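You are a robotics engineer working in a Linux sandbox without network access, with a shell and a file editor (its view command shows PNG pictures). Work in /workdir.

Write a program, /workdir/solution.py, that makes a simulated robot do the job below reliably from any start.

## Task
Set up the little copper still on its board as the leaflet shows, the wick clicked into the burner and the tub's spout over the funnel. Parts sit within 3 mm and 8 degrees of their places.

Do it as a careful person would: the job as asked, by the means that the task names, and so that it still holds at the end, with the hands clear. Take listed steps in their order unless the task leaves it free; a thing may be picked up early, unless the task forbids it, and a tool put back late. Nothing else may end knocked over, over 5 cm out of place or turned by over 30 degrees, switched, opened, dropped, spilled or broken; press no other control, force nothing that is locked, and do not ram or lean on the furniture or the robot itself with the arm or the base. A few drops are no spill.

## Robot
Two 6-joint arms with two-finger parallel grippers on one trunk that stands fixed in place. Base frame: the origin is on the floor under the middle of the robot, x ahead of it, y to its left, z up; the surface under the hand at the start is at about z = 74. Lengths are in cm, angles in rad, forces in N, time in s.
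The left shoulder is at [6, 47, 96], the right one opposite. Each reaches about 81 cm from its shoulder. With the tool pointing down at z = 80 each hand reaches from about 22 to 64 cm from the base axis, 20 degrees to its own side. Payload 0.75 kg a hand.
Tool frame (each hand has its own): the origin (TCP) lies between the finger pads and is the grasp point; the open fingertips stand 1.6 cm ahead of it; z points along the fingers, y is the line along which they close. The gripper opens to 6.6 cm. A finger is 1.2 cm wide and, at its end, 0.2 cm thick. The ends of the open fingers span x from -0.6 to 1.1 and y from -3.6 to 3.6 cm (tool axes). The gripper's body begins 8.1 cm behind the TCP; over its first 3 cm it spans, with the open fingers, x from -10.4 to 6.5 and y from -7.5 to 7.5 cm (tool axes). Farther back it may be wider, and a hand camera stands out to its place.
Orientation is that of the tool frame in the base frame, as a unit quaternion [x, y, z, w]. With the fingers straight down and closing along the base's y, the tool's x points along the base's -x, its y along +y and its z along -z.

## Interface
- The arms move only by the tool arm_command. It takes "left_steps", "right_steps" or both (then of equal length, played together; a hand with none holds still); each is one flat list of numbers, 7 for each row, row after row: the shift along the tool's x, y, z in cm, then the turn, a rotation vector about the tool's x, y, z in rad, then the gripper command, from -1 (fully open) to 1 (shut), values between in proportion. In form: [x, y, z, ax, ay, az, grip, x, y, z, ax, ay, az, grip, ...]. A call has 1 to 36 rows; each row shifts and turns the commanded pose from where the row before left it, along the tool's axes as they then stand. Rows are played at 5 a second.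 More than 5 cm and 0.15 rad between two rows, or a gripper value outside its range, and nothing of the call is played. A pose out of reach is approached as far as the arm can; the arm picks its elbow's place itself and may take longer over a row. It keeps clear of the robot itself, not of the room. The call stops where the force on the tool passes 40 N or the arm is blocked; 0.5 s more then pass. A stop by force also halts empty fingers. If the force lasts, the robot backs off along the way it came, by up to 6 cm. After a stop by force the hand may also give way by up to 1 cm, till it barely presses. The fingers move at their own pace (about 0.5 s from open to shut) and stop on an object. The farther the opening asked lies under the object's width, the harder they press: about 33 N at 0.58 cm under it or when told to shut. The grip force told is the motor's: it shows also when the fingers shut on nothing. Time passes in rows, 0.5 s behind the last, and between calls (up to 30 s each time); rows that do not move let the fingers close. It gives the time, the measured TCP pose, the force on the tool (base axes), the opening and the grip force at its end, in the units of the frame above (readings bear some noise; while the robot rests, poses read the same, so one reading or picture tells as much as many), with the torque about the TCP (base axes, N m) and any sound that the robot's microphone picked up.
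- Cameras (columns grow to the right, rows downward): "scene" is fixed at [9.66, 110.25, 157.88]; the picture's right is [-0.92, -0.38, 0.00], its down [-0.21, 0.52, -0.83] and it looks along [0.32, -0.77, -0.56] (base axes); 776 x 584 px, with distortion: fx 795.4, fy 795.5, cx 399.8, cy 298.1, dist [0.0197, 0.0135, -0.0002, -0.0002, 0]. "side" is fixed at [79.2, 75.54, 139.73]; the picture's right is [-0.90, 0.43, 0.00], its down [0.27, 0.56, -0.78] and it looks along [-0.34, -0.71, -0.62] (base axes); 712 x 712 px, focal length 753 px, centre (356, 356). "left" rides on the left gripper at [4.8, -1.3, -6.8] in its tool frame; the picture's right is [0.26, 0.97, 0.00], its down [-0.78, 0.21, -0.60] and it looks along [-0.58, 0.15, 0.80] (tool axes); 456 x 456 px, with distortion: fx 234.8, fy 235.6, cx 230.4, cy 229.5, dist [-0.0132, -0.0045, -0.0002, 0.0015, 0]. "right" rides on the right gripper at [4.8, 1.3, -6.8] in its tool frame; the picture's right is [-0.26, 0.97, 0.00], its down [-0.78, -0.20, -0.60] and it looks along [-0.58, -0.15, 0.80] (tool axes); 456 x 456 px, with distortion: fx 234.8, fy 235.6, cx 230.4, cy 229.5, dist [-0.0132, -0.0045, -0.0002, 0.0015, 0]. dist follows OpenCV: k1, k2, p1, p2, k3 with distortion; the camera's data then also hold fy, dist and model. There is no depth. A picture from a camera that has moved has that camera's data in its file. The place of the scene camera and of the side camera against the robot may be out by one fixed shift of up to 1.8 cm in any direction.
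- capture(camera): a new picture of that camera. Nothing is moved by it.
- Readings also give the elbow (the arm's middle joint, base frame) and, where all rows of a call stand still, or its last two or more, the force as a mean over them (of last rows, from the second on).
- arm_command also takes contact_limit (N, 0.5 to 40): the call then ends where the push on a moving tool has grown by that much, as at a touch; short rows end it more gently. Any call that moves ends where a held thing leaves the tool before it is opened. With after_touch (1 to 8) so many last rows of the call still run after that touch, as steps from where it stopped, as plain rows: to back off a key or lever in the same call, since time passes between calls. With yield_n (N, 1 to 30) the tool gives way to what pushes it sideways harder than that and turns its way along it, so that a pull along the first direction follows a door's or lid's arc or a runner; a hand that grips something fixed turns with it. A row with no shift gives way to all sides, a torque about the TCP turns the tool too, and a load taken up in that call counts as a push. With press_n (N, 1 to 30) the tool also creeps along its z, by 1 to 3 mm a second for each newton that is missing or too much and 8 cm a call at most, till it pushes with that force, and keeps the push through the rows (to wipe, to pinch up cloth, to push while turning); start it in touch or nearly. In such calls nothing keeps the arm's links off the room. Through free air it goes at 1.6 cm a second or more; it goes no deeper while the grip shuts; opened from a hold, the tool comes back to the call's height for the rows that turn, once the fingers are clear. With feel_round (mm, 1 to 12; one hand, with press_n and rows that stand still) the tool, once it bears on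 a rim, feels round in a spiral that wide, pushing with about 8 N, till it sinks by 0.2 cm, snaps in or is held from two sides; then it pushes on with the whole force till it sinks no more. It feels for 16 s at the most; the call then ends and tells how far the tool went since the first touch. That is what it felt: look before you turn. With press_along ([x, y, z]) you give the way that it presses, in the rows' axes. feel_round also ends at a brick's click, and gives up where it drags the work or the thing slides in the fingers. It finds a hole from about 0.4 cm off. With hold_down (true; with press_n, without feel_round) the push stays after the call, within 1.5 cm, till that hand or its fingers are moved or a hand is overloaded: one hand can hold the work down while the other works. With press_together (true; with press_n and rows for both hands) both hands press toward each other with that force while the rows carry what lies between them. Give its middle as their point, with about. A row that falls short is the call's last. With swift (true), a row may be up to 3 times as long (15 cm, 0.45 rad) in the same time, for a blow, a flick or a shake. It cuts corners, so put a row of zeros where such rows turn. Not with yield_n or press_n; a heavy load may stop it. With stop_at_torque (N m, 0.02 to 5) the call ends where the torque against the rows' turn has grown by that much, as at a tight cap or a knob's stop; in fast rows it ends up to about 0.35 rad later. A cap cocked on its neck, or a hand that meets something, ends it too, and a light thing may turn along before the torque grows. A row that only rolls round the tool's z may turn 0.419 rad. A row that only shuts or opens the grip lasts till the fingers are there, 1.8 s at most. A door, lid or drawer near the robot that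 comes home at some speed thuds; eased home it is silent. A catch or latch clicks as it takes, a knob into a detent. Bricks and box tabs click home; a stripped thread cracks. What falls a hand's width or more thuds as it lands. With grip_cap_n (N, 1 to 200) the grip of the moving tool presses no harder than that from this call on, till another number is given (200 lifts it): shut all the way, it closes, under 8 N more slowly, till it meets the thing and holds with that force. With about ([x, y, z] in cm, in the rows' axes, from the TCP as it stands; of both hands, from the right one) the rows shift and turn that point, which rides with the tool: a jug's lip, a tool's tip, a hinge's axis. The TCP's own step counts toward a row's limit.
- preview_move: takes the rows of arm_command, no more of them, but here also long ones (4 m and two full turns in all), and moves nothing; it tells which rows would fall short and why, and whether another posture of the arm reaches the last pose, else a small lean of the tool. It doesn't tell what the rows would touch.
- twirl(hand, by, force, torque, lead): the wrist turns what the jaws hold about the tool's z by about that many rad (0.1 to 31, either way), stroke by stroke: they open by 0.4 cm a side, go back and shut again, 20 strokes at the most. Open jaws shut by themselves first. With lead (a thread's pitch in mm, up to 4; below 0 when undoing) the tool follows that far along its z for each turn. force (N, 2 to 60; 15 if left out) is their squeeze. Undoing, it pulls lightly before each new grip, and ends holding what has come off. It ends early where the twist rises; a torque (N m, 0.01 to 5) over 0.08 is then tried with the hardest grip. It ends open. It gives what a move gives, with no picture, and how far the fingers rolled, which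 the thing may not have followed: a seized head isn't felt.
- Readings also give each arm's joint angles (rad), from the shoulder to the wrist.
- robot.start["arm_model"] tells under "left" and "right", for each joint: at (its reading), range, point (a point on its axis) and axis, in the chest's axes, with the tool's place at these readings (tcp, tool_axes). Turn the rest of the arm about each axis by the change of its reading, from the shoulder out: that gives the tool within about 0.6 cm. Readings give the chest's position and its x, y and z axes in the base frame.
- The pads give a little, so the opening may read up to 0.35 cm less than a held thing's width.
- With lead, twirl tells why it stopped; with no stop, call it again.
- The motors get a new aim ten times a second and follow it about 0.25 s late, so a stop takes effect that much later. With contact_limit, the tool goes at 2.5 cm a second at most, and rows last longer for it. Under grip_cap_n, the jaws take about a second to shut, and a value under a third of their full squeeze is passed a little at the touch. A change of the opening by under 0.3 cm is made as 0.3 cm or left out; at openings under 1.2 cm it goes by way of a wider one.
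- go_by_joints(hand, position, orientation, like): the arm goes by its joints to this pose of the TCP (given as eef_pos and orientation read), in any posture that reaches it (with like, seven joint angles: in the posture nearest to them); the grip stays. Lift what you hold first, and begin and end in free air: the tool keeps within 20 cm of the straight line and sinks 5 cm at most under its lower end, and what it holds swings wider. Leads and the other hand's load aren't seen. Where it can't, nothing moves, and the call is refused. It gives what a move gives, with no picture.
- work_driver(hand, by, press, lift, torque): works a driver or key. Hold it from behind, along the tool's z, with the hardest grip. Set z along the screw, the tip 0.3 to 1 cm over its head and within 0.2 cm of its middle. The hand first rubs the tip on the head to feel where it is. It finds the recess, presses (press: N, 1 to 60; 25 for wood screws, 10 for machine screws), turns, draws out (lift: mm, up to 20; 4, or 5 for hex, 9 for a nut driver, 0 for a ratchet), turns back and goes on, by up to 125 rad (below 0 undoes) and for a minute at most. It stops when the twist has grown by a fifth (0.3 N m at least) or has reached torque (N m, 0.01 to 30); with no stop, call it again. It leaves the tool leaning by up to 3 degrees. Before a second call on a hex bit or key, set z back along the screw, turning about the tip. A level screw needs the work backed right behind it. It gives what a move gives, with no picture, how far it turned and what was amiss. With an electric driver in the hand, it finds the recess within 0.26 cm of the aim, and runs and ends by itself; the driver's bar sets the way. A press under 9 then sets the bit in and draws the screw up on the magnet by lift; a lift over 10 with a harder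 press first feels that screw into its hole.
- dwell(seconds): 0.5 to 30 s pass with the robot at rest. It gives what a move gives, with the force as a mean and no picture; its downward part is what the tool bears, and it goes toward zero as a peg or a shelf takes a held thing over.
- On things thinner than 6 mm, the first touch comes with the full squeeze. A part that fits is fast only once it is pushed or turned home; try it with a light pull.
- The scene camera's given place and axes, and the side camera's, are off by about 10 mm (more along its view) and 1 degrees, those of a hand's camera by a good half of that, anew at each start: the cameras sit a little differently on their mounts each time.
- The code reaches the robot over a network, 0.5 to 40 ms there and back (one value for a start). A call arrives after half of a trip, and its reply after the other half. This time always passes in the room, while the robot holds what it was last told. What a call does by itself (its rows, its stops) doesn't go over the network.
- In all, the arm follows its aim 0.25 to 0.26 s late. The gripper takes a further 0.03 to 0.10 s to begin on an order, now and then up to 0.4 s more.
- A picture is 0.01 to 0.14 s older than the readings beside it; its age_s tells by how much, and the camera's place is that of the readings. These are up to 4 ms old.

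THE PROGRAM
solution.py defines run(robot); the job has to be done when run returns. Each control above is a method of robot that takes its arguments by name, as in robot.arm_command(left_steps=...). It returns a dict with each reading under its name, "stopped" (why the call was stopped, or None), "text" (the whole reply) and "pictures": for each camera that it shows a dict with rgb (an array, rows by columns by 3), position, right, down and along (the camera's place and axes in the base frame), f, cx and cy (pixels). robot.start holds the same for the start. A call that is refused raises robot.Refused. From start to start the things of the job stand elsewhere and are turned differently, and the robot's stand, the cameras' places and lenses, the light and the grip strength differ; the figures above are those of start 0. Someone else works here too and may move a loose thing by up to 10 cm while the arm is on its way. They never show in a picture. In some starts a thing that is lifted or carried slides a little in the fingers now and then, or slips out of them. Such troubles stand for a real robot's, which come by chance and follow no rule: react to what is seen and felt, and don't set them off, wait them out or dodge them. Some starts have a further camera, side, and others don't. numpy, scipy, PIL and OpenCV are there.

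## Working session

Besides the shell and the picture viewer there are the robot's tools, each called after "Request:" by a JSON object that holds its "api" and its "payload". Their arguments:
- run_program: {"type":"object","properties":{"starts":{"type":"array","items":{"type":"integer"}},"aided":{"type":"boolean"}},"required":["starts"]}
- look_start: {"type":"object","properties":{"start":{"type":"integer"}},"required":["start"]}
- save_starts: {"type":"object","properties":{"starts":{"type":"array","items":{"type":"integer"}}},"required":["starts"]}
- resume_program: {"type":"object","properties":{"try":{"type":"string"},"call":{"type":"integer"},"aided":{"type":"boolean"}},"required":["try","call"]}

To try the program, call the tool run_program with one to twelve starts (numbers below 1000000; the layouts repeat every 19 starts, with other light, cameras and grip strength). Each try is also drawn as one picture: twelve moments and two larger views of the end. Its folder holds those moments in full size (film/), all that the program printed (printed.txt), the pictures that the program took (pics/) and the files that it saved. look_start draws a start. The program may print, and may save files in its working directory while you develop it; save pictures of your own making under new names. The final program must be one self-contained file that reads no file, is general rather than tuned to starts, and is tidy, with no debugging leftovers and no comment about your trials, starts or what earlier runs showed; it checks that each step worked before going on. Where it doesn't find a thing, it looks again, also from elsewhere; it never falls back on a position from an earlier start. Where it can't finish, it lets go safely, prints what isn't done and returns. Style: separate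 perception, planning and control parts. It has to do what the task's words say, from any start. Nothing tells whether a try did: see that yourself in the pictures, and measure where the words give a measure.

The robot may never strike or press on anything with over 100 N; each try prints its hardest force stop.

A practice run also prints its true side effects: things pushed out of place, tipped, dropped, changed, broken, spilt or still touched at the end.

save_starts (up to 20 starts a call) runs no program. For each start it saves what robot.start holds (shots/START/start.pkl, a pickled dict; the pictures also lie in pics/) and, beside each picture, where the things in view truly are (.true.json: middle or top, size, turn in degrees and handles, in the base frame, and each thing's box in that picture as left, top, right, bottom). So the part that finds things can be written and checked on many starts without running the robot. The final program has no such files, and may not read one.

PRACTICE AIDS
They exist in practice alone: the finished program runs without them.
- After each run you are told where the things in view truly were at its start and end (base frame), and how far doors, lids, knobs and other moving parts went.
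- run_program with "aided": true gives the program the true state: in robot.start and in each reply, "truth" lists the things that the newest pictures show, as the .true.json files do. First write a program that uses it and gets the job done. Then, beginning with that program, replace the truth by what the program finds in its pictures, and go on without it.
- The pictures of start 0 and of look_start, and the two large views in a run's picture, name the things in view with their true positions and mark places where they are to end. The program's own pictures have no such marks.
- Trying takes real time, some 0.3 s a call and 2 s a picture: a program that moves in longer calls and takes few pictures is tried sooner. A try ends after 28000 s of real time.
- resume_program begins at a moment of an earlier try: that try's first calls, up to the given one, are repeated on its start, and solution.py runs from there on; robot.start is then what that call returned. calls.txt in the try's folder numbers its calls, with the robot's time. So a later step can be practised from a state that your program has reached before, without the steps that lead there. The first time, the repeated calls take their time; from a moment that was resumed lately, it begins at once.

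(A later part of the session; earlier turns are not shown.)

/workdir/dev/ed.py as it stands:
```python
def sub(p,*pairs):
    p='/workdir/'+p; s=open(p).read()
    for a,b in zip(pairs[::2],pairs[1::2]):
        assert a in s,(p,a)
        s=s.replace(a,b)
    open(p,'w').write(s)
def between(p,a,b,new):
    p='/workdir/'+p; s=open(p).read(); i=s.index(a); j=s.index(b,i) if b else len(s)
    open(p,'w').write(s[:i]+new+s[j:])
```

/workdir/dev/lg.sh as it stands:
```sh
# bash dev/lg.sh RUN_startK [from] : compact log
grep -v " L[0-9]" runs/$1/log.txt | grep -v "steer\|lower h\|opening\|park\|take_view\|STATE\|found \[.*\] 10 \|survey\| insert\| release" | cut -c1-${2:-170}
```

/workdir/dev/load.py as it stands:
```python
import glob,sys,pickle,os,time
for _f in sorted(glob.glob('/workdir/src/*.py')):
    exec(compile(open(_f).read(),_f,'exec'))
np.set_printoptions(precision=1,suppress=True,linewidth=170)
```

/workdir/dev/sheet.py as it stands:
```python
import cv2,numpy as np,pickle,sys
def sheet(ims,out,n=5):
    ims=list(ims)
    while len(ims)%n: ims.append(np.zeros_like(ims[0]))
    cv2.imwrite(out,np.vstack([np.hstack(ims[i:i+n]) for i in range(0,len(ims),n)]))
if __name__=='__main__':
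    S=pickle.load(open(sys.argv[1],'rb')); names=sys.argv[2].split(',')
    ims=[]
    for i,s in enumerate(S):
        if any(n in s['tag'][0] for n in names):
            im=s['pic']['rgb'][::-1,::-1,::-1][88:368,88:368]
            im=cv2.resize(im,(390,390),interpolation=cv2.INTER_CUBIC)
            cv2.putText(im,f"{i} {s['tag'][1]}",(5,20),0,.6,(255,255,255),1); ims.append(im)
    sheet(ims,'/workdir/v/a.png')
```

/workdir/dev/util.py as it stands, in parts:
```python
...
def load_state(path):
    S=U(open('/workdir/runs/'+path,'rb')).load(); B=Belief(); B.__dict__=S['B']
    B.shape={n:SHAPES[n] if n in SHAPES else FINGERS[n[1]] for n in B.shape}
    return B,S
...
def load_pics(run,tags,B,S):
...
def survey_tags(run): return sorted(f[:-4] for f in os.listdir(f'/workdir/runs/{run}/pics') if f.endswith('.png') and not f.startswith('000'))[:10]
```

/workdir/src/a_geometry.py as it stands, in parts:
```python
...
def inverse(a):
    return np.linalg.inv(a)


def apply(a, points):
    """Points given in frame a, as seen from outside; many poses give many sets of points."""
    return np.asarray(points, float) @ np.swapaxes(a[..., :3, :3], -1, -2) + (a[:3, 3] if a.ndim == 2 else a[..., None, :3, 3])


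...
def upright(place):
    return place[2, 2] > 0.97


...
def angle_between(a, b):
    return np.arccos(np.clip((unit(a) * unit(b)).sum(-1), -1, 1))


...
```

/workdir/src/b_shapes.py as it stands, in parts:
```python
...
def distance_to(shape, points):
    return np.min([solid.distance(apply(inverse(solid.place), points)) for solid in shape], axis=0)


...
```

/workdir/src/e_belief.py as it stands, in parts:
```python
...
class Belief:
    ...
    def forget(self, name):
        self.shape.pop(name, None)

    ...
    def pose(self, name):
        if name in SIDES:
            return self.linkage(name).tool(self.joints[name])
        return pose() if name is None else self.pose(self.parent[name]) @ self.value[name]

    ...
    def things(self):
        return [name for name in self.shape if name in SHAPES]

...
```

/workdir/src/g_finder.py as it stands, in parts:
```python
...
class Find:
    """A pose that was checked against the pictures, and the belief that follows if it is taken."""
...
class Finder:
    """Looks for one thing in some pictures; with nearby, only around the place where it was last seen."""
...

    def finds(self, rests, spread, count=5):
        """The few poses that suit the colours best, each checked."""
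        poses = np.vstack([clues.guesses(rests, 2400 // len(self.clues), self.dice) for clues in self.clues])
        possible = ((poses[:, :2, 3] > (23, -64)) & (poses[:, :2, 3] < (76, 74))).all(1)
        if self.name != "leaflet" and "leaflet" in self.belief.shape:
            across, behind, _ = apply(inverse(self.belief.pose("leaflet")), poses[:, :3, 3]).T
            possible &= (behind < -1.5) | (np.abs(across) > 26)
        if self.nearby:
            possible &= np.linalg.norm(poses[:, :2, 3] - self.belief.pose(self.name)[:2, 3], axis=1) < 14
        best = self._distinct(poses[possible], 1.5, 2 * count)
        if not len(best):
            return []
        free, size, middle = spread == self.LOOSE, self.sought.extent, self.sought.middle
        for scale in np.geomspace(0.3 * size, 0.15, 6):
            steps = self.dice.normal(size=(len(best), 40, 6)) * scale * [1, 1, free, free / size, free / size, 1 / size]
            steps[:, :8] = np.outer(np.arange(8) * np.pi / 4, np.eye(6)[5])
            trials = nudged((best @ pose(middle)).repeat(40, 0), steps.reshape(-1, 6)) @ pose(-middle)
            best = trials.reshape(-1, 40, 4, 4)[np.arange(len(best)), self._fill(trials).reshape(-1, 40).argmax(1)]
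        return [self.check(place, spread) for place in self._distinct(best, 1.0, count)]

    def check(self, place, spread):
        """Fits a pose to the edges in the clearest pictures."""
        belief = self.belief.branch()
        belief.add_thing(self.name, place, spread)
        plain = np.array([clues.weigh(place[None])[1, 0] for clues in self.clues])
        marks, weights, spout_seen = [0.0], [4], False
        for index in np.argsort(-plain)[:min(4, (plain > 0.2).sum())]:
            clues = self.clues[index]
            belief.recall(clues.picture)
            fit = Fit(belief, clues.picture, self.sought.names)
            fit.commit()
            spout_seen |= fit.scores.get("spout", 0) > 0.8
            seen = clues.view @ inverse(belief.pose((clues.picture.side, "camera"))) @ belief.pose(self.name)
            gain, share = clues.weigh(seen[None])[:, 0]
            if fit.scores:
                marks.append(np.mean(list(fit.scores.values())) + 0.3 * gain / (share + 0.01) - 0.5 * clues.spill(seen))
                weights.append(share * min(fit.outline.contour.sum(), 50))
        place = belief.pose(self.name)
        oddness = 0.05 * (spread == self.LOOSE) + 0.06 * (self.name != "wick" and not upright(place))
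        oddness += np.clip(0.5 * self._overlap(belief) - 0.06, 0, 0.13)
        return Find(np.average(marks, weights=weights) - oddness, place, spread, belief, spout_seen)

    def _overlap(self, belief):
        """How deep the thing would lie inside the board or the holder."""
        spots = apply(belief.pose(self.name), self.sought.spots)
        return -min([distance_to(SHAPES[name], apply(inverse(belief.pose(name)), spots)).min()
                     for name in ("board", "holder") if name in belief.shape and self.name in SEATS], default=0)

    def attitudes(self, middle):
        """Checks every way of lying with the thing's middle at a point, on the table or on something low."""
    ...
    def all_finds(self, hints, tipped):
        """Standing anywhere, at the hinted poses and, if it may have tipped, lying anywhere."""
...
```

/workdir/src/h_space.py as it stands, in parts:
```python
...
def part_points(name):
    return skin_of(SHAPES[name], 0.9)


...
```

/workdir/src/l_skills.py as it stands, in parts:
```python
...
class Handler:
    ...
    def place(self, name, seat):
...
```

```bash
cd /workdir && cat src/c_parts.py && cat dev/harness.py dev/build.sh
```

```text
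# =====================================================================================
# The kit: shapes (origin under the middle, z up), how each part is held, and where it goes
# =====================================================================================

TABLE = 74.0
TABLE_SPAN = np.array([(29.0, -52.0), (88.0, 62.0)])

# Clusters of redness, blueness and brightness against the table: three means, then three spreads.
PAINTS = {
    "table": [(0.01, 0.0, -0.03, 0.03, 0.02, 0.12), (0.04, 0.01, -0.2, 0.04, 0.03, 0.25)],
    "brass": [(0.49, -0.58, -0.7, 0.12, 0.15, 0.3), (0.39, -0.42, 0.06, 0.04, 0.08, 0.23)],
    "copper": [(0.55, -0.2, -0.11, 0.11, 0.09, 0.41), (0.71, -0.28, -0.19, 0.05, 0.05, 0.21),
               (0.87, -0.4, -0.82, 0.24, 0.11, 0.27)],
    "glass": [(0.02, 0.33, -0.48, 0.09, 0.13, 0.26)],
    "iron": [(0.16, 0.09, -0.73, 0.04, 0.04, 0.31)],
    "oak": [(0.4, -0.17, 0.11, 0.04, 0.04, 0.23)],
    "walnut": [(0.47, -0.02, -0.2, 0.04, 0.04, 0.16)],
    "steel": [(0.18, 0.13, 0.3, 0.04, 0.04, 0.25)],
    "white": [(0.18, 0.16, 0.75, 0.04, 0.04, 0.17)],
    "paper": [(0.31, 0.06, 0.2, 0.09, 0.05, 0.32), (0.17, 0.16, 0.77, 0.03, 0.04, 0.17)],
    "robot": [(0.19, 0.16, -0.62, 0.03, 0.03, 0.35)],
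}

SHAPES = {
    "board": [block((-14.96, -6.47, 0.31), (14.96, 6.47, 1.28), "walnut"),
              ring(4.6, 4.83, 1.4, 2.1, "brass", -8), ring(2.52, 2.75, 1.4, 2.1, "brass", -8),
              ring(2.2, 2.43, 1.4, 2.1, "brass", 11.5),
              Lathe([(0, 1.4), (0.78, 1.4), (0.78, 2.74), (0.6, 3.02), (0, 3.02)], "brass", pose((4, 0, 0)))],
    "holder": [block((-17.35, -2.6, 0), (17.35, 2.6, 0.7), "oak"),
               ring(0.62, 1.21, 0.7, 5.08, "oak", -2.95), ring(0.62, 1.21, 0.7, 2.17, "oak", 9.05),
               ring(0.38, 1.21, 0.7, 2.94, "oak", -8.95),
               ring(0.64, 1.21, 0.7, 2.12, "oak", -14.8), ring(0.64, 1.21, 0.7, 2.12, "oak", 14.8)],
    "leaflet": [block((-21, 0, 0), (21, 0.5, 29.7), "paper", pose((0, 0, 0.2), rot_about(0, -27 * DEG))),
                Convex(grid((-21, 21), (-3, -0.7), (-0.1, 0)), "table")],
    "burner": [Lathe([(0, 0), (2.32, 0), (2.32, 2.16), (1.92, 2.57), (0.75, 2.57), (0.68, 2.46), (0.68, 1.47), (0, 1.47)],
                     "brass")],
    "wick": [Lathe([(0, 0), (0.58, 0), (0.58, 0.83), (1, 0.83), (1, 1.76), (0, 1.76)], "steel"),
             Lathe([(0, 1.76), (0.29, 1.76), (0.29, 2.6), (0, 2.6)], "steel")],
    "trivet": [ring(4.02, 4.42, 0, 1.16, "iron"), ring(4.02, 4.42, 5.0, 6.09, "iron")]
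    + [block((4.09, -0.78, 1.16), (4.33, 0.78, 5.0), "iron", pose(rotation=rot_z(turn * DEG)))
       for turn in (45, 135, 225, 315)],
    "boiler": [Lathe([(0, 0), (3.88, 0), (3.88, 0.55), (4.66, 0.55), (5.42, 2.47), (5.28, 4.79), (4.06, 6.53),
                      (2.66, 7.31), (2.66, 8.83), (2.41, 8.83), (2.41, 7.16), (2.07, 7.16), (2.07, 6.74), (4, 5),
                      (4, 1), (0, 1)], "copper")],
    "sieve": [Lathe([(0, 0), (2.24, 0), (2.24, 0.12), (0.29, 0.12), (0.29, 1.91), (0.77, 1.91), (0.77, 2.88),
                     (0.61, 3.06), (0, 3.06)], "steel")],
    "helmet": [Lathe([(0, 0), (2.12, 0), (2.12, 0.87), (2.71, 0.87), (2.92, 2.89), (2.05, 4.45), (0.95, 5.32), (0, 5.32)],
                     "copper"),
               Lathe([(0.62, 5.32), (0.94, 5.32), (0.94, 6.62), (0.77, 6.62), (0.62, 6.45)], "brass")],
    "flask": [Lathe([(0, 0), (2, 0), (2, 3.58), (0.98, 4.41), (0.98, 5.6), (0.7, 5.6), (0.7, 4.41), (0, 4.41)],
                    "glass")],
    "funnel": [Lathe([(0, 0), (0.56, 0), (0.56, 1.02), (1.07, 1.02), (1.07, 1.35), (1.9, 2.15), (1.9, 3.05),
                      (1.67, 3.05), (1.67, 2.05), (0, 1.02)], "steel")],
    "pillar": [Lathe([(0, 0), (2.41, 0), (2.41, 1.3), (1.69, 1.7), (1.69, 6.5), (2.6, 7.21), (2.6, 7.8),
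                      (1.4, 7.8), (1.4, 8.29), (1.2, 8.52), (0, 8.52)], "oak")],
    "tub": [Lathe([(0, 0), (3.57, 0), (3.57, 6.54), (3.64, 6.54), (3.64, 6.79), (3.57, 6.79), (3.57, 7.83), (3.35, 7.83),
                   (3.35, 1.08), (0, 1.08)], "copper"),
            Lathe([(0, 0), (0.44, 0), (0.44, 0.55), (0, 0.55)], "brass", pose((3.5, 0, 1.92), rot_y(np.pi / 2)))]
    + tube([(4.05, 1.87), (7.26, 1.57), (7.5, 1.36), (7.5, 0.62)], 0.29, "brass"),
    "coil": [Lathe([(0, 0), (3.2, 0), (3.2, 0.26), (0, 0.26)], "copper"),
             Lathe([(2.1, 0.26), (2.89, 0.26), (2.89, 5.7), (2.1, 5.7)], "copper", rims=False),
             Lathe([(0, 6.59), (0.95, 6.59), (0.95, 8.37), (0.75, 8.37), (0.62, 8.21), (0.62, 7), (0, 7)], "brass")],
    "pipe": tube([(-6, 4.45), (-6, 6.08), (-5.87, 6.68), (-5.14, 6.97), (5.24, 5.57), (5.96, 4.76), (6, 3.81),
                  (6, 1.53)], 0.52, "copper")
    + [Lathe([(0, 6.54), (0.69, 6.54), (0.69, 9.07), (0.49, 9.07), (0.49, 7.4), (0, 7.4)], "brass", pose((-2.4, 0, 0)))]
    + [Lathe([(0, 0), (0.5, 0), (0.5, 1.22), (0.94, 1.22), (0.94, 1.55), (0, 1.55)], "brass", pose(foot))
       for foot in ((-6, 0, 2.9), (6, 0, 0))],
    "thermometer": [Lathe([(0, 0), (0.27, 0), (0.27, 2.36), (1.86, 2.36), (1.86, 3.16), (1.76, 3.38), (0, 3.38)], "steel"),
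                    Lathe([(0, 3.38), (1.6, 3.38), (1.6, 3.4), (0, 3.4)], "white", rims=False, flanks=False)],
}


@dataclass(frozen=True)
class Hold:
    """The fingers close on a band of this radius; their tips stay above height tip and reach past the contact.

    skews lists the angles at which they may close across the band, and lean is the hand's best slant.
    """
    radius: float
    tip: float
    reach: float
    wall: float = 0.0
    x: float = 0.0
    force: float = 200.0
    lean: float = 0.4
    skews: tuple = (0,)

    @property
    def width(self):
        return self.wall or 2 * self.radius

    @property
    def approach_opening(self):
        return min(OPEN, self.width + (1.4 if self.wall else 2.0))

    @property
    def release_opening(self):
        return min(OPEN, self.width + 1.2)


@dataclass(frozen=True, eq=False)
class Seat:
    """A part ends at this pose on its base (None is the table), after sliding in by depth.

    It is let go at the height early over that pose.
    """
    base: str | None
    place: np.ndarray
    depth: float = 0.0
    early: float = 0.0


HOLDS = {
    "burner": Hold(2.3, 0.85, 0.55),
    "wick": Hold(1.0, 0.9, 0.35),
    "trivet": Hold(4.21, 4.9, 0.65, wall=0.38),
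    "boiler": Hold(2.64, 7.4, 0.55),
    "sieve": Hold(0.74, 1.9, 0.5),
    "helmet": Hold(0.94, 5.45, 0.45),
    "flask": Hold(2.0, 2.1, 0.7, force=15.0),
    "funnel": Hold(1.9, 1.9, 0.5),
    "pillar": Hold(2.6, 6.7, 0.6),
    "tub": Hold(3.43, 6.3, 1.0, wall=0.29, lean=0.3),
    "coil": Hold(0.92, 7.05, 0.55),
    "pipe": Hold(0.69, 7.6, 0.6, x=-2.4),
    "thermometer": Hold(1.9, 2.1, 0.5),
}
WICK_ASTRIDE = Hold(0.5, 1.87, 0.0, lean=0.1)
WICK_ANYHOW = Hold(1.15, 0.75, 0.35, skews=tuple(np.array([0, 25, -25, 50, -50, 70, -70, 90]) * DEG))

# In the leaflet's order.
SEATS = {
    "burner": Seat("board", pose((-8, 0, 1.4)), 0.6),
    "wick": Seat("burner", pose((0, 0, 1.77)), 0.83, early=0.35),
    "trivet": Seat("board", pose((-8, 0, 1.4)), 0.6),
    "boiler": Seat("trivet", pose((0, 0, 5.6)), 0.6),
    "sieve": Seat("boiler", pose((0, 0, 7.3)), 1.5),
    "helmet": Seat("boiler", pose((0, 0, 8.0)), 0.8),
    "flask": Seat("board", pose((11.5, 0, 1.4)), 0.6),
    "funnel": Seat("flask", pose((0, 0, 4.6)), 1.0),
    "pillar": Seat("board", pose((4, 0, 1.4)), 1.6),
    "tub": Seat("pillar", pose((0, 0, 7.8)), 0.7),
    "coil": Seat("tub", pose((0, 0, 1.12)), 6.68),
    "pipe": Seat("coil", pose((-6, 0, 7.21)), 1.19),
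    "thermometer": Seat("pipe", pose((-2.4, 0, 7.4)), 1.7),
}

# Parts whose turn about their upright axis matters, parts that settle on their foot when they are let go aslant,
# and parts that may wait in the holder.
KEYED = ("tub", "pipe")
ROCKS_UPRIGHT = ("burner", "trivet", "boiler", "sieve", "helmet", "flask", "tub", "coil")
IN_HOLDER = {"pipe": pose((3.05, 0, 0.95)), "thermometer": pose((-8.95, 0, 1.3))}
THERMOMETER_POST = Seat("holder", IN_HOLDER["thermometer"], 1.64)

# The pipe can also wait askew, its short leg in the holder's tall post and its long leg on the table.
PIPE_ASKEW = [Seat("holder", pose((-2.95, 0, 5.1), rot_z(turn * DEG) @ rot_y(4.6 * DEG)) @ pose((6, 0, -4.12)), 1.19)
              for turn in (*range(30, 160, 15), *range(-30, -160, -15))]

# =====================================================================================
# The robot: its hands' shapes and its arms' linkage
# =====================================================================================

SIDES = ("left", "right")
OPEN = 6.6
PLATFORM = [block((-30, -70, 60), (20.5, 70, 83.5), "robot")]


def finger_shape(sign):
    """One finger in the tool frame, with the gripper shut."""
    corner = {name: np.multiply(point, (1, sign, 1)) for name, point in dict(
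        front=(0.69, 0, 1.6), back=(-0.31, 0, 1.6), front_out=(0.7, 0.14, 1.6), back_out=(-0.31, 0.15, 1.6),
        knee=(1.74, 0.54, -3.75), knee_out=(1.75, 2.58, -3.79), heel=(-2.66, 0.64, -5.21),
        heel_out=(-2.66, 2.54, -5.21), window=(0.05, 0.19, -0.17), window_front=(0.91, 0.55, -4.26),
        window_back=(-1.76, 0.65, -5.51)).items()}
    lines = [("front", "back"), ("back", "heel"), ("front_out", "knee_out"), ("front", "knee"),
             ("window", "window_front"), ("window", "window_back")]
    root = [(x, sign * y, z) for y in (0.75, 2.9)
            for x, z in ((1.85, -3.85), (2.9, -5.1), (2.65, -8.2), (-2.05, -8.2), (-2.75, -6.2), (-2.66, -5.21))]
    blade = [point for name, point in corner.items() if not name.startswith("window")]
    return [Convex(blade, "robot", [(corner[a], corner[b]) for a, b in lines]), Convex(root, "robot")]


def palm_shape(camera_y):
    """The rail, the camera, the box on the far side and the motor."""
    return [block((-2.6, -7.5, -11.3), (2.6, 7.5, -8.1), "robot"),
            block((2.6, camera_y - 1.3, -10.6), (6.5, camera_y + 1.3, -8.1), "robot"),
            block((-10.6, -2.6, -15), (-2.6, 2.6, -9.5), "robot"),
            block((-3, -3.5, -22), (3, 3.5, -11.3), "robot")]


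FINGERS = {sign: finger_shape(sign) for sign in (1, -1)}
PALMS = {"left": palm_shape(-1.3), "right": palm_shape(1.3)}
LIMB = [Lathe([(0, -2), (4, -2), (4, 32), (0, 32)], "robot")]


def tool_axes(bearing, pitch):
    """Fingers pointing down, then swung up by pitch toward the bearing; they close along a level line."""
    return rot_z(bearing) @ rot_y(np.pi - np.asarray(pitch))


@dataclass(frozen=True)
class Linkage:
    """One arm: the pose of its shoulder, and what is to be added to its six joints' readings."""
    sign: int
    base: np.ndarray
    offsets: np.ndarray

    UPPER, BEND, FORE, HAND = np.hypot(30, 5.955), np.arctan2(5.955, 30), 30.0, 19.98
    LOW = np.array([-1.75, -1.815, 0.55, -3.054, 0.25, -3.054])
    HIGH = np.array([1.75, 1.221, 3.0, 3.054, 2.199, 3.054])
    EASED = np.array([0, 0, 0.17, 0, 0.13, 0])

    @classmethod
    def nominal(cls, side):
        sign = -1 if side == "left" else 1
        return cls(sign, pose((6, -47 * sign, 96)), np.zeros(6))

    def frames(self, joints):
        """For each row of joints: the six joints' frames, each after its own turn."""
        q = np.moveaxis(joints + self.offsets, -1, 0)
        waist = self.base @ pose(rotation=rot_z(self.sign * q[0]))
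        upper = waist @ pose(rotation=rot_y(q[1] + self.BEND))
        fore = upper @ pose(self.UPPER * UP, rot_y(q[2] - self.BEND))
        roll = fore @ pose(self.FORE * UP, rot_z(self.sign * q[3]))
        bend = roll @ pose(rotation=rot_y(q[4]))
        return waist, upper, fore, roll, bend, bend @ pose(self.HAND * UP, rot_z(self.sign * q[5]))

    def tool(self, joints):
        return self.frames(joints)[-1]

    def twists(self, joints):
        """The tool's twist for a turn of each joint, as columns."""
        frames = np.array(self.frames(joints))
        axes = frames[np.arange(6), :3, [2, 1, 1, 2, 1, 2]] * np.array([self.sign, 1, 1] + [self.sign, 1, self.sign])[:, None]
        return np.c_[np.cross(frames[:, :3, 3], axes), axes].T

    def solve(self, tools):
        """The joints for these tool poses; the wrist always bends the same way."""
        local = inverse(self.base) @ tools
        wrist = local[..., :3, 3] - self.HAND * local[..., :3, 2]
        bearing, level = heading(wrist), np.hypot(wrist[..., 0], wrist[..., 1])
        cosine = (level ** 2 + wrist[..., 2] ** 2 - self.UPPER ** 2 - self.FORE ** 2) / (2 * self.UPPER * self.FORE)
        elbow = np.arccos(np.clip(cosine, -1, 1))
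        upper = np.arctan2(level, wrist[..., 2]) - np.arctan2(np.sin(elbow), self.UPPER / self.FORE + np.cos(elbow))
        rest = np.swapaxes(rot_z(bearing) @ rot_y(upper + elbow), -1, -2) @ local[..., :3, :3]
        joints = np.stack([self.sign * bearing, upper - self.BEND, elbow + self.BEND,
                           self.sign * heading(rest[..., 2]), np.arccos(np.clip(rest[..., 2, 2], -1, 1)),
                           self.sign * np.arctan2(rest[..., 2, 1], -rest[..., 2, 0])], -1)
        return wrap(joints - self.offsets)

    def room(self, joints, eased=False):
        """How far the joints stay from their limits; elbow and wrist are kept from stretching out, less so if eased."""
        return np.minimum(joints - self.LOW + eased * self.EASED, self.HIGH - joints).min(-1)
import os
os.environ['OMP_NUM_THREADS']='1'; os.environ['OPENBLAS_NUM_THREADS']='1'
exec(open('/workdir/dev/util.py').read())
import traceback,functools
cv2.setNumThreads(1)
np.set_printoptions(precision=2,suppress=True,linewidth=200)
LOGF=None; G=dict(n=0,t=0.,truth={},t0=time.time(),depth=0,pic=0)
def log(*a):
    global LOGF
    if LOGF is None: LOGF=open('log.txt','w'); os.makedirs('looks',exist_ok=True)
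    print('%6.1f c%d'%(G['t'],G['n']),' '*G['depth'],*a,file=LOGF,flush=True)
class Spy:
    def __init__(s,r): s.r=r; s.start=r.start; s.Refused=r.Refused
    def __getattr__(s,k):
        f=getattr(s.r,k)
        def g(**kw):
            out=f(**kw); G['n']+=1; G['t']=out.get('time_s',G['t'])
            if k=='capture' and out.get('truth'): G['truth']=truth_poses(out['truth'])
            if out.get('stopped') or 'sound' in out.get('text','').lower() or 'heard' in out.get('text','').lower(): log('REPLY',k,out.get('stopped'),[l for l in out['text'].split('\n') if 'sound' in l.lower() or 'heard' in l.lower()])
            G['last']=out if k!='capture' else G.get('last')
            return out
        return g
def short(a):
    if isinstance(a,Column): return '%s col(%s %s lean%d b%d rise%.1f)'%(a.site.name,a.side,a.tool[:3,3],angle_between(-a.tool[:3,2],UP)/DEG,heading(-a.tool[:3,0])/DEG,a.site.rise)
    if isinstance(a,Seat): return 'seat(%s %s)'%(a.base,a.place[:3,3] if a.base is None else '')
    if isinstance(a,np.ndarray): return str(a) if a.size<=6 else '..'
    if isinstance(a,list) and a and not isinstance(a[0],str): return '..'
    if isinstance(a,float): return '%.2f'%a
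    return str(a)[:60]
def trace(cls,*names):
    for n in names:
        def mk(f,n):
            def g(s,*a,**k):
                log(n,*map(short,a)); G['depth']+=1
                try: return f(s,*a,**k)
                except Trouble as e: log('TROUBLE in',n,e); raise
                finally: G['depth']-=1
            return g
        if hasattr(cls,n): setattr(cls,n,mk(getattr(cls,n),n))
trace(Handler,'pick','place','insert','release','press_wick','give_up'); trace(Rig,'park','survey','find_again','take_view','still_there'); trace(Job,'inspect')
_track=track
def track(B,pics,watched):
    G['pic']+=1; i=G['pic']; B0=B.branch(); sc=_track(B,pics,watched)
    pickle.dump(({k:v for k,v in B0.__dict__.items() if k!='shape'}|dict(shape=list(B0.shape)),[(pic.side,pic.arms,dict(rgb=cv2.imencode('.png',pic.rgb)[1],f=pic.focal[0],fy=pic.focal[1],cx=pic.centre[0],cy=pic.centre[1],dist=pic.dist,position=pic.told[:3,3],right=pic.told[:3,0],down=pic.told[:3,1],along=pic.told[:3,2])) for pic in pics],watched,B.value,B.parent,G['truth']),open('looks/%03d.pkl'%i,'wb')) if not G.get('light') else None
    w=watched[0] if watched else None; extra=''
    if w in SEATS and B.parent.get(w) in SIDES:
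        extra='inhand %s'%difference(B.value[w],B0.value[w])[:3]
    elif w in B.value: extra='moved %s'%difference(B.pose(w),B0.pose(w))[:3]
    log('L%d %s %s=%d'%(i,''.join(p.side[0] for p in pics),w,100*sc.get(w,-.01)),extra,'|',' '.join('%s%d'%(n[:3],100*v) for n,v in sc.items() if n!=w),'w%.2f'%pics[-1].arms[pics[-1].side][1])
    return sc
for _n in ('steer','lower'):
    def mk(f,n):
        def g(s,name,seat,sides,goal,**k):
            f(s,name,seat,sides,goal,**k); side=s.belief.parent[name]; T=G['truth']; tr=''
            if name in T and seat.base in T and name not in('pipe','wick'): tr='true %s'%(apply(T[seat.base],seat.place[:3,3])-T[name][:3,3]+goal)
            log(n,'h%.2f lack %s tilt %s doubt %.2f'%(goal[2],s.lacking(name,seat,goal),(seat_error(s.belief,name,seat)[3:]/DEG).round(1),s.belief.doubt(name,seat.base)),tr,'F',np.array(s.rig.arms[side].reply[side+'_contact_force']).round())
        return g
    setattr(Handler,_n,mk(getattr(Handler,_n),_n))
_open=Handler.set_opening
def so(s,side,o,*a):
    _open(s,side,o,*a); log('opening %.2f -> %.2f'%(o,s.rig.arms[side].width))
Handler.set_opening=so
_settle=Handler.settle
def se(s,name,seat): log('settle',name,seat_error(s.belief,name,seat)*[1,1,1,57,57,57]); return _settle(s,name,seat)
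Handler.settle=se
_ft=find_things
def find_things(B,pics,names,**k):
    t=time.process_time(); m=_ft(B,pics,names,**k)
    log('found',list(names),len(pics),{n:(round(float(v),2),B.pose(n)[:3,3].round(1).tolist(),int(angle_between(B.pose(n)[:3,2],UP)/DEG),int(heading(B.pose(n)[:3,0 if upright(B.pose(n)) else 2])/DEG)) for n,v in m.items()},'%.1fs'%(time.process_time()-t)); return m
def dump_state(job):
    B=job.belief; r=job.rig
    S=dict(B={k:v for k,v in B.__dict__.items() if k!='shape'}|dict(shape=list(B.shape)),mounts=r.mounts,holds={s:h.__dict__ for s,h in job.handler.holds.items()},doubted=r.doubted,job={k:v for k,v in job.__dict__.items() if k not in('rig','belief','handler','take_stock','step')},
        arms={s:{k:v for k,v in a.__dict__.items() if k not in('robot','reply','linkage')} for s,a in r.arms.items()})
    pickle.dump(S,open('state_%d.pkl'%G['n'],'wb')); log('STATE',G['n'],job.todo[:1])
_step=Job.step
def step_(s): dump_state(s); return _step(s)
Job.step=step_
def resumed(robot,path):
    S=pickle.load(open('/workdir/runs/'+path,'rb')); G['n']=int(path.split('_')[-1][:-4])
    class Quiet:
        start=dict(robot.start); Refused=robot.Refused
    job=Job.__new__(Job); job.__dict__.update(S['job']); rig=job.rig=Rig.__new__(Rig); B=job.belief=rig.belief=Belief(); B.__dict__=S['B']
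    B.shape={n:SHAPES[n] if n in SHAPES else FINGERS[n[1]] for n in B.shape}
    rig.robot,rig.mounts,rig.doubted,rig.searches,rig.arms=robot,S['mounts'],S['doubted'],1,{}
    for s,d in S['arms'].items():
        a=rig.arms[s]=Arm.__new__(Arm); a.aim_known=True; a.bias=np.zeros(3); a.__dict__.update(d); a.robot,a.linkage,a.reply=robot,Linkage.nominal(s),{s+'_contact_force':[0,0,0],s+'_eef_pos':robot.start.get(s+'_eef_pos',Linkage.nominal(s).tool(a.joints)[:3,3]-a.bias)}
    job.handler=Handler(rig); job.handler.holds={s:Hold(**h) for s,h in S['holds'].items()}
    _d=dump_state
    return job
def guarded(f):
    def run(robot):
        try: f(Spy(robot))
        except Exception: log(traceback.format_exc()); print(traceback.format_exc()[-300:])
        log('END real %.0f cpu %.0f'%(time.time()-G['t0'],time.process_time()))
    return run
_send=Arm.send; SENDS=[]
def send_(s,rows,**k):
    _send(s,rows,**k); r=s.reply
    SENDS.append((s.side,s.aim_joints,s.joints,np.array(r[s.side+'_contact_force']),np.array(r[s.side+'_ft_torque'])))
    if not G.get('light'): pickle.dump(SENDS,open('sends.pkl','wb'))
Arm.send=send_
_slide=Arm.slide
def slide_(s,shift,**k):
    _slide(s,shift,**k)
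    if shift[2]==-0.34: log('push',s.reply[s.side+'_contact_force'],s.reply[s.side+'_eef_pos'])
Arm.slide=slide_
_look=Rig.look; SEEN={}
def look_(s,*a):
    r=_look(s,*a); SEEN.update(G['truth']); pickle.dump(SEEN,open('truth.pkl','wb')); return r
Rig.look=look_
# bash dev/build.sh : the self-contained solution.py ; bash dev/build.sh dev : the logging stub
cd /workdir
if [ "$1" = dev ]; then cat > solution.py <<'F'
exec(open('/workdir/dev/harness.py').read())
@guarded
def run(robot):
    job=Job(robot); job.MOST_TROUBLES=8
    job.run()
F
else python - <<'F'
import glob
parts=[open(f).read().strip('\n') for f in sorted(glob.glob('/workdir/src/*.py'))]
open('/workdir/solution.py','w').write('\n\n\n'.join(parts)+'\n')
F
fi
```

```bash
cd /workdir && cat dev/ed.py && cat dev/util.py && python - <<'E'
exec(open('dev/ed.py').read())
sub('src/g_finder.py','''        possible = ((poses[:, :2, 3] > (23, -64)) & (poses[:, :2, 3] < (76, 74))).all(1)
        if self.name != "leaflet" and "leaflet" in self.belief.shape:
            across, behind, _ = apply(inverse(self.belief.pose("leaflet")), poses[:, :3, 3]).T
            possible &= (behind < -1.5) | (np.abs(across) > 26)
''','''        possible = ((poses[:, :2, 3] > (23, -64)) & (poses[:, :2, 3] < (76, 74))).all(1) & ~self._in_leaflet(poses, 26)
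''')
sub('src/g_finder.py','''    def finds(self, rests, spread, count=5):''','''    def _in_leaflet(self, poses, half_width):
        """Whether the thing would lie in or behind the leaflet, whose print and corners look like many things."""
        if self.name == "leaflet" or "leaflet" not in self.belief.shape:
            return np.zeros(len(poses), bool)
        across, behind, _ = apply(inverse(self.belief.pose("leaflet")) @ poses, self.sought.middle[None])[:, 0].T
        return (behind > -1.3) & (np.abs(across) < half_width)

    def finds(self, rests, spread, count=5):''')
sub('src/g_finder.py','''        oddness += np.clip(0.5 * self._overlap(belief) - 0.06, 0, 0.13)
''','''        oddness += np.clip(0.5 * self._overlap(belief) - 0.06, 0, 0.13) + 0.3 * self._in_leaflet(place[None], 22.5)[0]
''')
E
bash dev/lg.sh 040_start8 170 | grep -n -E "found|STATE|TROUBLE" | head -60
```

```text
def sub(p,*pairs):
    p='/workdir/'+p; s=open(p).read()
    for a,b in zip(pairs[::2],pairs[1::2]):
        assert a in s,(p,a)
        s=s.replace(a,b)
    open(p,'w').write(s)
def between(p,a,b,new):
    p='/workdir/'+p; s=open(p).read(); i=s.index(a); j=s.index(b,i) if b else len(s)
    open(p,'w').write(s[:i]+new+s[j:])
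exec(open('/workdir/dev/load.py').read())
sys.path.insert(0,'/workdir/dev')
np.set_printoptions(precision=2,suppress=True,linewidth=200)
from sheet import sheet
SHORT={'plug':'wick'}
def truth_poses(T):
    out={}
    for t in T:
        n=t['name'].split()[-1]; n=SHORT.get(n,n)
        if n not in SHAPES: continue
        c=np.array(t['centre']); R=rot_z(t['yaw']*DEG); p=np.r_[c[:2],t['foot_top_z'][0]]
        if n=='tub': p=p-2.1*R[:,0]
        if n=='leaflet': p=p-9.65*R[:,1]; p[2]=74
        if n=='wick' and t['tilt']: R=R@rot_y(-t['tilt']*DEG); p=c-1.3*R[:,2]
        out[n]=pose(p,R)
    return out
def draw(pic,o,centre=None,half=228,zoom=1.4,gain=1.,r=12):
    im=cv2.convertScaleAbs(pic.rgb[...,::-1].copy(),alpha=gain)
    if centre is None: centre=pic.size/2
    M=np.array([[-zoom,0,zoom*(half+centre[0])],[0,-zoom,zoom*(half+centre[1])]],float)
    im=cv2.warpAffine(im,M,(int(2*half*zoom),)*2,flags=cv2.INTER_CUBIC)
    if o is not None:
      for p,c in zip(o.pixels,o.contour):
        q=M[:,:2]@p+M[:,2]
        if (q>-5).all() and (q<2*half*zoom+5).all(): cv2.circle(im,tuple((q*16).astype(int).tolist()),r,(255,255,0) if c else (255,0,255),-1,cv2.LINE_AA,4)
    return im
def overlay(B,pic,names=None,**k):
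    bodies={n:b for n,b in B.bodies().items() if n!=(pic.side,'palm')}
    return draw(pic,Outline(pic,B.pose((pic.side,'camera')),bodies,names or list(B.shape)),**k)
def jr(r,h): return np.array(r[h+'_joint angles'])[[0,1,3,4,5,6]]
def load_survey(path):
    D=pickle.load(open(path,'rb')); st=D['start']; B=Belief(); M={}
    for h in SIDES:
        M[h]=inverse(Linkage.nominal(h).tool(jr(st,h)))@Picture(h,st['pictures'][h]).told; B.add_arm(h,jr(st,h),M[h]); B.move_arm(h,jr(st,h),6.6)
    for s in D['shots']:
        h=s['side']; s['P']=Picture(h,s['pic']); s['joints'][h]=Linkage.nominal(h).solve(s['P'].told@inverse(M[h]))
    def at(s):
        for h in SIDES: B.move_arm(h,s['joints'][h],s['width'][h])
    for s in D['shots'][1:]+D['shots'][:1]:
        at(s); h=s['side']; f=Fit(B,s['P'],[(h,1),(h,-1)])
        if min(f.scores.values())>.85: f.commit()
    T={}
    for s in [st]+D['shots']: T.update(truth_poses(s['truth']))
    return D,B,at,T
def prep(k):
    D,B,at,T=load_survey(f'/workdir/runs/016_start{k}/survey.pkl'); pics=[]
    for s in D['shots']: s['P'].arms={h:(s['joints'][h],s['width'][h]) for h in SIDES}; pics.append(s['P'])
    return B,pics,T
import json
class U(pickle.Unpickler):
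    def find_class(s,m,n): return globals()[n] if n in globals() and not m.startswith(('numpy','scipy')) else super().find_class(m,n)
def load_state(path):
    S=U(open('/workdir/runs/'+path,'rb')).load(); B=Belief(); B.__dict__=S['B']
    B.shape={n:SHAPES[n] if n in SHAPES else FINGERS[n[1]] for n in B.shape}
    return B,S
def load_pic(run,tag,B,S,width=6.6,other=None):
    d=json.load(open(f'/workdir/runs/{run}/pics/{tag}.json')); d['rgb']=cv2.imread(f'/workdir/runs/{run}/pics/{tag}.png')[...,::-1].copy()
    h=tag.split('_')[1]; p=Picture(h,d); o=other_side(h)
    p.arms={h:(Linkage.nominal(h).solve(p.told@inverse(S['mounts'][h])),width),o:(B.joints[o] if other is None else other,6.6)}
    return p
def load_pics(run,tags,B,S):
    pics=[]
    for t in tags:
        best=None
        for w in (1.,3.5,6.6):
            o=other_side(t.split('_')[1]); L=Linkage.nominal(o)
            p=load_pic(run,t,B,S,w,L.solve(pose((30,-40*L.sign,103),tool_axes(0,.1)))); b=B.branch(); b.recall(p)
            sc=sum(Fit(b,p,[(p.side,1),(p.side,-1)]).scores.values())
            if best is None or sc>best[0]: best=(sc,p)
        pics.append(best[1])
    return pics
def survey_tags(run): return sorted(f[:-4] for f in os.listdir(f'/workdir/runs/{run}/pics') if f.endswith('.png') and not f.startswith('000'))[:10]
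2:  76.3 c29   found ['wick'] 2 {} 8.3s
3:  90.7 c33   found ['wick'] 4 {'wick': (0.72, [66.7, 26.2, 74.7], 45, -11)} 14.9s
9: 169.1 c77   found ['wick'] 2 {} 7.6s
10: 182.7 c81   found ['wick'] 4 {'wick': (0.72, [66.7, 25.9, 74.5], 44, -9)} 8.4s
12: 200.2 c85   found ['wick'] 2 {} 4.4s
13: 210.7 c89   found ['wick'] 4 {'wick': (0.71, [67.4, 25.2, 74.5], 63, 99)} 8.0s
15: 226.0 c93   found ['wick'] 2 {} 8.1s
16: 239.7 c97   found ['wick'] 4 {} 13.9s
17: 273.9 c114   found ['wick'] 8 {'wick': (0.76, [67.4, 27.4, 74.5], 63, -94)} 18.7s
19: 304.2 c119   found ['wick'] 2 {} 4.5s
20: 315.6 c124   found ['wick'] 4 {} 16.0s
21: 356.0 c141   found ['wick'] 8 {'wick': (0.86, [67.2, 26.5, 74.0], 0, 0)} 16.8s
23: 383.6 c146   found ['wick'] 2 {} 4.6s
24: 394.7 c150   found ['wick'] 4 {} 8.5s
25: 426.4 c167   found ['wick'] 8 {'wick': (0.82, [31.0, 20.1, 74.5], 62, -50)} 13.9s
```

```bash
cd /workdir && grep -E "found|STATE" runs/040_start8/log.txt | head -20 | cut -c1-220; cat > dev/t11.py <<'E'
exec(open('/workdir/dev/util.py').read())
run=sys.argv[1]; B,S=load_state(run+'/'+sys.argv[2]); name=sys.argv[3]
pics=load_pics(run,survey_tags(run),B,S)
B.forget(name) if name in B.shape else None
f=Finder(B,pics,name)
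t=time.time()
fs=sorted(f.all_finds([],False),key=lambda x:-x.mark)
for x in fs[:8]: print('%.2f'%x.mark,x.place[:3,3],int(angle_between(x.place[:3,2],UP)/DEG),x.spread==f.LOOSE)
print(time.time()-t)
E
ls runs/040_start8/state_* | head -3; python dev/t11.py 040_start8 state_72.pkl wick
```

```text
  35.3 c24  found ['board'] 10 {'board': (1.1, [44.5, 2.0, 74.0], 0, -89)} 4.6s
  35.3 c24  found ['holder'] 10 {'holder': (1.09, [33.4, 3.0, 74.0], 0, -89)} 6.2s
  35.3 c24  found ['leaflet'] 10 {'leaflet': (0.93, [65.8, 6.3, 74.0], 0, -92)} 4.5s
  35.3 c24  found ['boiler'] 10 {'boiler': (1.1, [52.6, 26.6, 74.0], 0, 132)} 3.4s
  35.3 c24  found ['tub'] 10 {'tub': (1.08, [57.3, -6.7, 74.0], 0, -87)} 3.3s
  35.3 c24  found ['trivet'] 10 {'trivet': (0.99, [36.4, 29.6, 74.0], 0, -165)} 3.1s
  35.3 c24  found ['pillar'] 10 {'pillar': (1.07, [41.5, -24.4, 74.0], 0, 2)} 2.5s
  35.3 c24  found ['coil'] 10 {'coil': (1.08, [48.1, -41.1, 74.0], 0, 156)} 2.7s
  35.3 c24  found ['helmet'] 10 {'helmet': (1.09, [55.0, 39.8, 74.0], 0, 41)} 2.3s
  35.3 c24  found ['burner'] 10 {'burner': (0.99, [29.3, 44.0, 74.0], 0, -176)} 1.8s
  35.3 c24  found ['flask'] 10 {'flask': (1.05, [59.8, -26.3, 74.0], 0, -49)} 2.3s
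  35.3 c24  found ['thermometer', 'sieve', 'funnel'] 10 {'thermometer': (0.97, [45.9, 46.2, 74.0], 0, -53), 'sieve': (1.1, [41.8, 56.7, 74.0], 0, 158), 'funnel': (1.11, [41.2, -32.3, 74.0], 0, 89)} 8.1s
  35.3 c24  found ['wick'] 10 {'wick': (0.79, [66.6, 26.6, 74.7], 47, -13)} 17.8s
  35.3 c24  STATE 24 ['burner']
  76.3 c29   found ['wick'] 2 {} 8.3s
  90.7 c33   found ['wick'] 4 {'wick': (0.72, [66.7, 26.2, 74.7], 45, -11)} 14.9s
 150.4 c72  STATE 72 ['burner']
 150.4 c72  STATE 72 ['wick']
 150.4 c72  STATE 72 ['wick']
 169.1 c77   found ['wick'] 2 {} 7.6s
runs/040_start8/state_114.pkl
runs/040_start8/state_141.pkl
runs/040_start8/state_200.pkl
0.78 [31.19 20.18 74.45] 63 False
0.76 [64.33 -4.79 75.81] 15 True
0.72 [31.15 20.21 74.67] 60 True
0.67 [64.23 -5.95 77.33] 104 True
0.63 [31.86 18.81 74.  ] 0 False
0.37 [64.52 -4.6  75.75] 21 True
0.25 [67.91 25.1  75.72] 37 True
0.23 [32.1  18.54 74.51] 27 True
12.872484683990479
```

```bash
cd /workdir && cat src/h_space.py | head -70 && grep -n "def distance_to" -A12 src/*.py && cat src/e_belief.py
```

```text
# =====================================================================================
# Planning: free space and routes through it
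# =====================================================================================

CRUISE = TABLE + 10.5


def other_side(side):
    return SIDES[side == "left"]


@cache
def hand_points(side):
    """Points on a shut hand, which finger each moves with, and the room it needs: more, the farther from the tips."""
    found = []
    for sign, shape in [(0, PALMS[side]), *FINGERS.items()]:
        points = skin_of(shape, 0.3)
        points = points[np.argsort(-points[:, 2], kind="stable")]
        points = thinned(points, np.clip(0.3 + 0.17 * (1.6 - points[:, 2]), 0.3, 1.9))
        found.append(np.c_[points, np.full(len(points), sign), np.clip(0.11 * (1.6 - points[:, 2]), 0.1, 1.4)])
    table = np.vstack(found)
    return table[:, :3], table[:, 3], table[:, 4]


@cache
def part_points(name):
    return skin_of(SHAPES[name], 0.9)


def spare_room(points, pads, obstacles):
    """For each set of points: how much farther they are from the obstacles than need be, up to 2 cm."""
    flat, pads = points.reshape(-1, 3), np.tile(pads, len(points))
    spare = np.full(len(flat), 2.0)
    squares = (flat ** 2).sum(1)
    for shape, place, margin in obstacles:
        middles = np.array([apply(place @ solid.place, solid.middle) for solid in shape])
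        centre = middles[0]
        reach = (np.linalg.norm(middles - centre, axis=1) + [solid.reach for solid in shape]).max()
        close = np.flatnonzero(squares - 2 * flat @ centre + centre @ centre < (reach + margin + pads + 2) ** 2)
        for solid, middle in zip(shape, middles):
            near = close[np.linalg.norm(flat[close] - middle, axis=1) < solid.reach + margin + pads[close] + spare[close]]
            if len(near):
                distance = solid.distance(apply(inverse(place @ solid.place), flat[near]))
                spare[near] = np.minimum(spare[near], distance - pads[near] - margin)
    return spare.reshape(len(points), -1).min(1)


class Space:
    """The room around one arm. The other arm is left out, unless its joints are listed in others."""

    ARM_MARGIN = 2.5

    def __init__(self, belief, side, others=(), skip=()):
        self.belief, self.side, self.linkage = belief, side, belief.linkage(side)
        self.load = [apply(belief.value[name], part_points(name)) for name in belief.things() if belief.parent[name] == side]
        self.obstacles = [(PLATFORM, pose(), 1.0)]
        self.obstacles += [(SHAPES[name], belief.pose(name), 1.5 * (name == "leaflet")) for name in belief.things()
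                           if belief.root(name) not in SIDES and name not in skip]
        self.obstacles += [body for joints in others for body in self._other_arm(joints)]

    def _other_arm(self, joints):
        other, moved = other_side(self.side), self.belief.branch()
        moved.joints[other] = joints
        return [(*body, self.ARM_MARGIN) for name, body in moved.bodies().items()
                if name[0] == other or moved.root(name) == other]

    def crowded(self, postures, other_joints):
        """Whether the other arm is in the way of any of these postures."""
        points, pads = self.points(postures, OPEN, True)
src/b_shapes.py:152:def distance_to(shape, points):
src/b_shapes.py-153-    return np.min([solid.distance(apply(inverse(solid.place), points)) for solid in shape], axis=0)
src/b_shapes.py-154-
src/b_shapes.py-155-
src/b_shapes.py-156-def cast(solids, eye, rays):
src/b_shapes.py-157-    """For (solid, pose) pairs and unit rays: the range of the first hit, and which pair it is on."""
src/b_shapes.py-158-    depth, which = np.full(len(rays), np.inf), np.full(len(rays), -1)
src/b_shapes.py-159-    for index, (solid, place) in enumerate(solids):
src/b_shapes.py-160-        to_middle = apply(place, solid.middle) - eye
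src/b_shapes.py-161-        near = np.flatnonzero(to_middle @ to_middle - np.maximum(rays @ to_middle, 0) ** 2 < solid.reach ** 2)
src/b_shapes.py-162-        if len(near):
src/b_shapes.py-163-            t = solid.hit((eye - place[:3, 3]) @ place[:3, :3], rays[near] @ place[:3, :3])
src/b_shapes.py-164-            first = t < depth[near]

# =====================================================================================
# Perception: one Kalman filter for the arms' true shape, the cameras' mounts and the things' poses
# =====================================================================================


class Belief:
    """A tree of frames: things ride on the table (None), on a hand (its side's name) or on another thing."""

    SHOULDER = (0.6, 0.6, 0.5, 0.006, 0.006, 0.006)
    OFFSETS = (0.008, 0.01, 0.012, 0.03, 0.03, 0.03)
    SLACK = np.array([1.5, 2.5, 2.5, 3.5, 3.5, 3.5]) * 1e-3
    MOUNT = (0.5, 0.5, 0.6, 0.009, 0.009, 0.009)

    def __init__(self):
        self.value, self.parent, self.block, self.shape = {}, {}, {}, {}
        self.joints, self.failed_grips = {}, {}
        self.cov = np.zeros((0, 0))

    def branch(self):
        """A copy to try something on."""
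        other = copy(self)
        other.__dict__ = {key: item.copy() for key, item in self.__dict__.items()}
        return other

    def adopt(self, other):
        self.__dict__ = other.__dict__

    def put(self, name, value, spread, parent=None):
        """Sets a frame anew; spread is its uncertainty along and about its own axes."""
        if name not in self.block:
            self.block[name] = slice(len(self.cov), len(self.cov) + 6)
            self.cov = np.pad(self.cov, (0, 6))
        self.value[name], self.parent[name] = value, parent
        self.cov[self.block[name]] = self.cov[:, self.block[name]] = 0
        self.loosen(name, spread)

    def loosen(self, name, spread, axes=np.eye(6)):
        self.cov[self.block[name], self.block[name]] += (axes * np.square(spread)) @ axes.T

    def add_arm(self, side, joints, mount):
        self.joints[side] = joints
        self.put((side, "shoulder"), Linkage.nominal(side).base, self.SHOULDER)
        self.put((side, "offsets"), np.zeros(6), self.OFFSETS)
        self.put((side, "slack"), np.zeros(6), self.SLACK)
        self.put((side, "camera"), mount, self.MOUNT, side)

    def shake(self, name, spread):
        """Adds uncertainty along and about the base's axes."""
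        self.loosen(name, spread, np.kron(np.eye(2), self.pose(name)[:3, :3].T))

    def add_thing(self, name, place, spread=np.zeros(6), parent=None):
        self.put(name, inverse(self.pose(parent)) @ place, np.zeros(6), parent)
        self.shape[name] = SHAPES[name]
        self.shake(name, spread)

    def move_arm(self, side, joints, width):
        """The joints' slack changes the more, the farther they turn."""
        kept = np.exp(-np.abs(joints - self.joints[side]) / 0.25)
        block = self.block[side, "slack"]
        self.value[side, "slack"] = self.value[side, "slack"] * kept
        self.cov[block] *= kept[:, None]
        self.cov[:, block] *= kept
        self.loosen((side, "slack"), self.SLACK * np.sqrt(1 - kept ** 2))
        self.joints[side] = joints
        for sign, shape in FINGERS.items():
            self.put((side, sign), pose((0, sign * width / 2, 0)), (0, 0.02, 0, 0, 0, 0), side)
            self.shape[side, sign] = shape

    def recall(self, picture):
        """Puts the arms as they stood for this picture."""
        for side, (joints, width) in picture.arms.items():
            self.move_arm(side, joints, width)

    def forget(self, name):
        self.shape.pop(name, None)

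    def hand_over(self, name, parent):
        """Lets a thing ride on another frame from now on."""
        place, block = self.pose(name), self.block[name]
        change = np.eye(len(self.cov))
        change[block] = inverse(adjoint(place[:3, 3], place[:3, :3])) @ (self.slopes(name) - self.slopes(parent))
        self.cov = change @ self.cov @ change.T
        self.value[name], self.parent[name] = inverse(self.pose(parent)) @ place, parent

    def linkage(self, side):
        return replace(Linkage.nominal(side), base=self.value[side, "shoulder"],
                       offsets=self.value[side, "offsets"] + self.value[side, "slack"])

    def pose(self, name):
        if name in SIDES:
            return self.linkage(name).tool(self.joints[name])
        return pose() if name is None else self.pose(self.parent[name]) @ self.value[name]

    def chain(self, name):
        """A frame, the one that it rides on, and so on."""
        return [] if name is None else [name] + self.chain(self.parent.get(name))

    def root(self, name):
        """The hand that carries a thing, or else the thing on the table that does."""
        return self.chain(name)[-1]

    def things(self):
        return [name for name in self.shape if name in SHAPES]

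    def bodies(self):
        """Everything that can hide something or be in the way, as shapes with poses."""
        bodies = {name: (shape, self.pose(name)) for name, shape in self.shape.items()}
        for side in SIDES:
            frames = self.linkage(side).frames(self.joints[side])
            bodies.update({(side, "upper"): (LIMB, frames[1]), (side, "fore"): (LIMB, frames[2]),
                           (side, "palm"): (PALMS[side], frames[5])})
        return bodies

    def slopes(self, name):
        """How a frame's twist follows from a change of the filter's state."""
        if name is None:
            return np.zeros((6, len(self.cov)))
        if name in SIDES:
            result = self.slopes((name, "shoulder"))
            for part in ("offsets", "slack"):
                result[:, self.block[name, part]] = self.linkage(name).twists(self.joints[name])
            return result
        result, place = self.slopes(self.parent[name]), self.pose(name)
        result[:, self.block[name]] = adjoint(place[:3, 3], place[:3, :3])
        return result

    def relative(self, name, other):
        """How a frame's step against another frame follows from a change of the state."""
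        return inverse(adjoint(self.pose(name)[:3, 3])) @ (self.slopes(name) - self.slopes(other))

    def doubt(self, name, other):
        """The standard deviation of a frame's origin against another frame, in its worst direction."""
        slopes = self.relative(name, other)[:3]
        return np.sqrt(np.linalg.eigvalsh(slopes @ self.cov @ slopes.T)[-1])

    def learn(self, slopes, noise, weights, pull):
        """Takes in a measurement of slopes @ state + noise, given in information form."""
        reach = self.cov @ slopes.T
        gain = reach @ inverse(np.eye(len(slopes)) + weights @ (slopes @ reach + noise))
        self.cov = self.cov - gain @ weights @ reach.T
        self.cov = (self.cov + self.cov.T) / 2
        state = gain @ pull
        for name, value in self.value.items():
            step = state[self.block[name]]
            self.value[name] = value + step if value.ndim == 1 else value @ nudged(pose(), step)
```

```bash
cd /workdir && python - <<'E'
exec(open('dev/ed.py').read())
between('src/g_finder.py','''        place = belief.pose(self.name)
        oddness = 0.05''','''    def attitudes(''','''        mark = np.average(marks, weights=weights) - 0.05 * (spread == self.LOOSE) - self._oddness(belief)
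        return Find(mark, belief.pose(self.name), spread, belief, spout_seen)

    def _oddness(self, belief):
        """What speaks against a part's pose: it has tipped, is in the leaflet, the board or the holder, or floats."""
        if self.name not in SEATS:
            return 0.0
        place = belief.pose(self.name)
        points = apply(place, part_points(self.name))
        height = points[:, 2].min() - TABLE
        gaps = {name: distance_to(SHAPES[name], apply(inverse(belief.pose(name)), points)).min() for name in belief.things()
                if name in ("board", "holder") or (height > 0.4 and name not in (*self.sought.names, "leaflet"))}
        sunk = -min(gaps.get("board", 0), gaps.get("holder", 0))
        return (0.06 * (self.name != "wick" and not upright(place)) + 0.3 * self._in_leaflet(place[None], 22.5)[0]
                + np.clip(0.5 * sunk - 0.06, 0, 0.13) + np.clip(0.3 * min([height, *gaps.values()]) - 0.12, 0, 0.2))

''')
E
python dev/t11.py 040_start8 state_72.pkl wick; grep -n "def skin_of" -A14 src/b_shapes.py
```

```text
0.86 [31.19 20.18 74.45] 63 False
0.80 [31.15 20.21 74.67] 60 True
0.73 [31.86 18.81 74.  ] 0 False
0.56 [64.33 -4.79 75.81] 15 True
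0.47 [64.23 -5.95 77.33] 104 True
0.28 [32.1  18.54 74.51] 27 True
0.28 [32.89 17.9  74.  ] 0 False
0.17 [64.52 -4.6  75.75] 21 True
12.078319072723389
169:def skin_of(shape, spacing):
170-    return thinned(np.vstack([apply(solid.place, solid.skin(spacing / 2)) for solid in shape]), spacing)
171-
172-
173-def placed(shape, place):
174-    shape = [copy(solid) for solid in shape]
175-    for solid in shape:
176-        solid.place = place @ solid.place
177-    return shape
```

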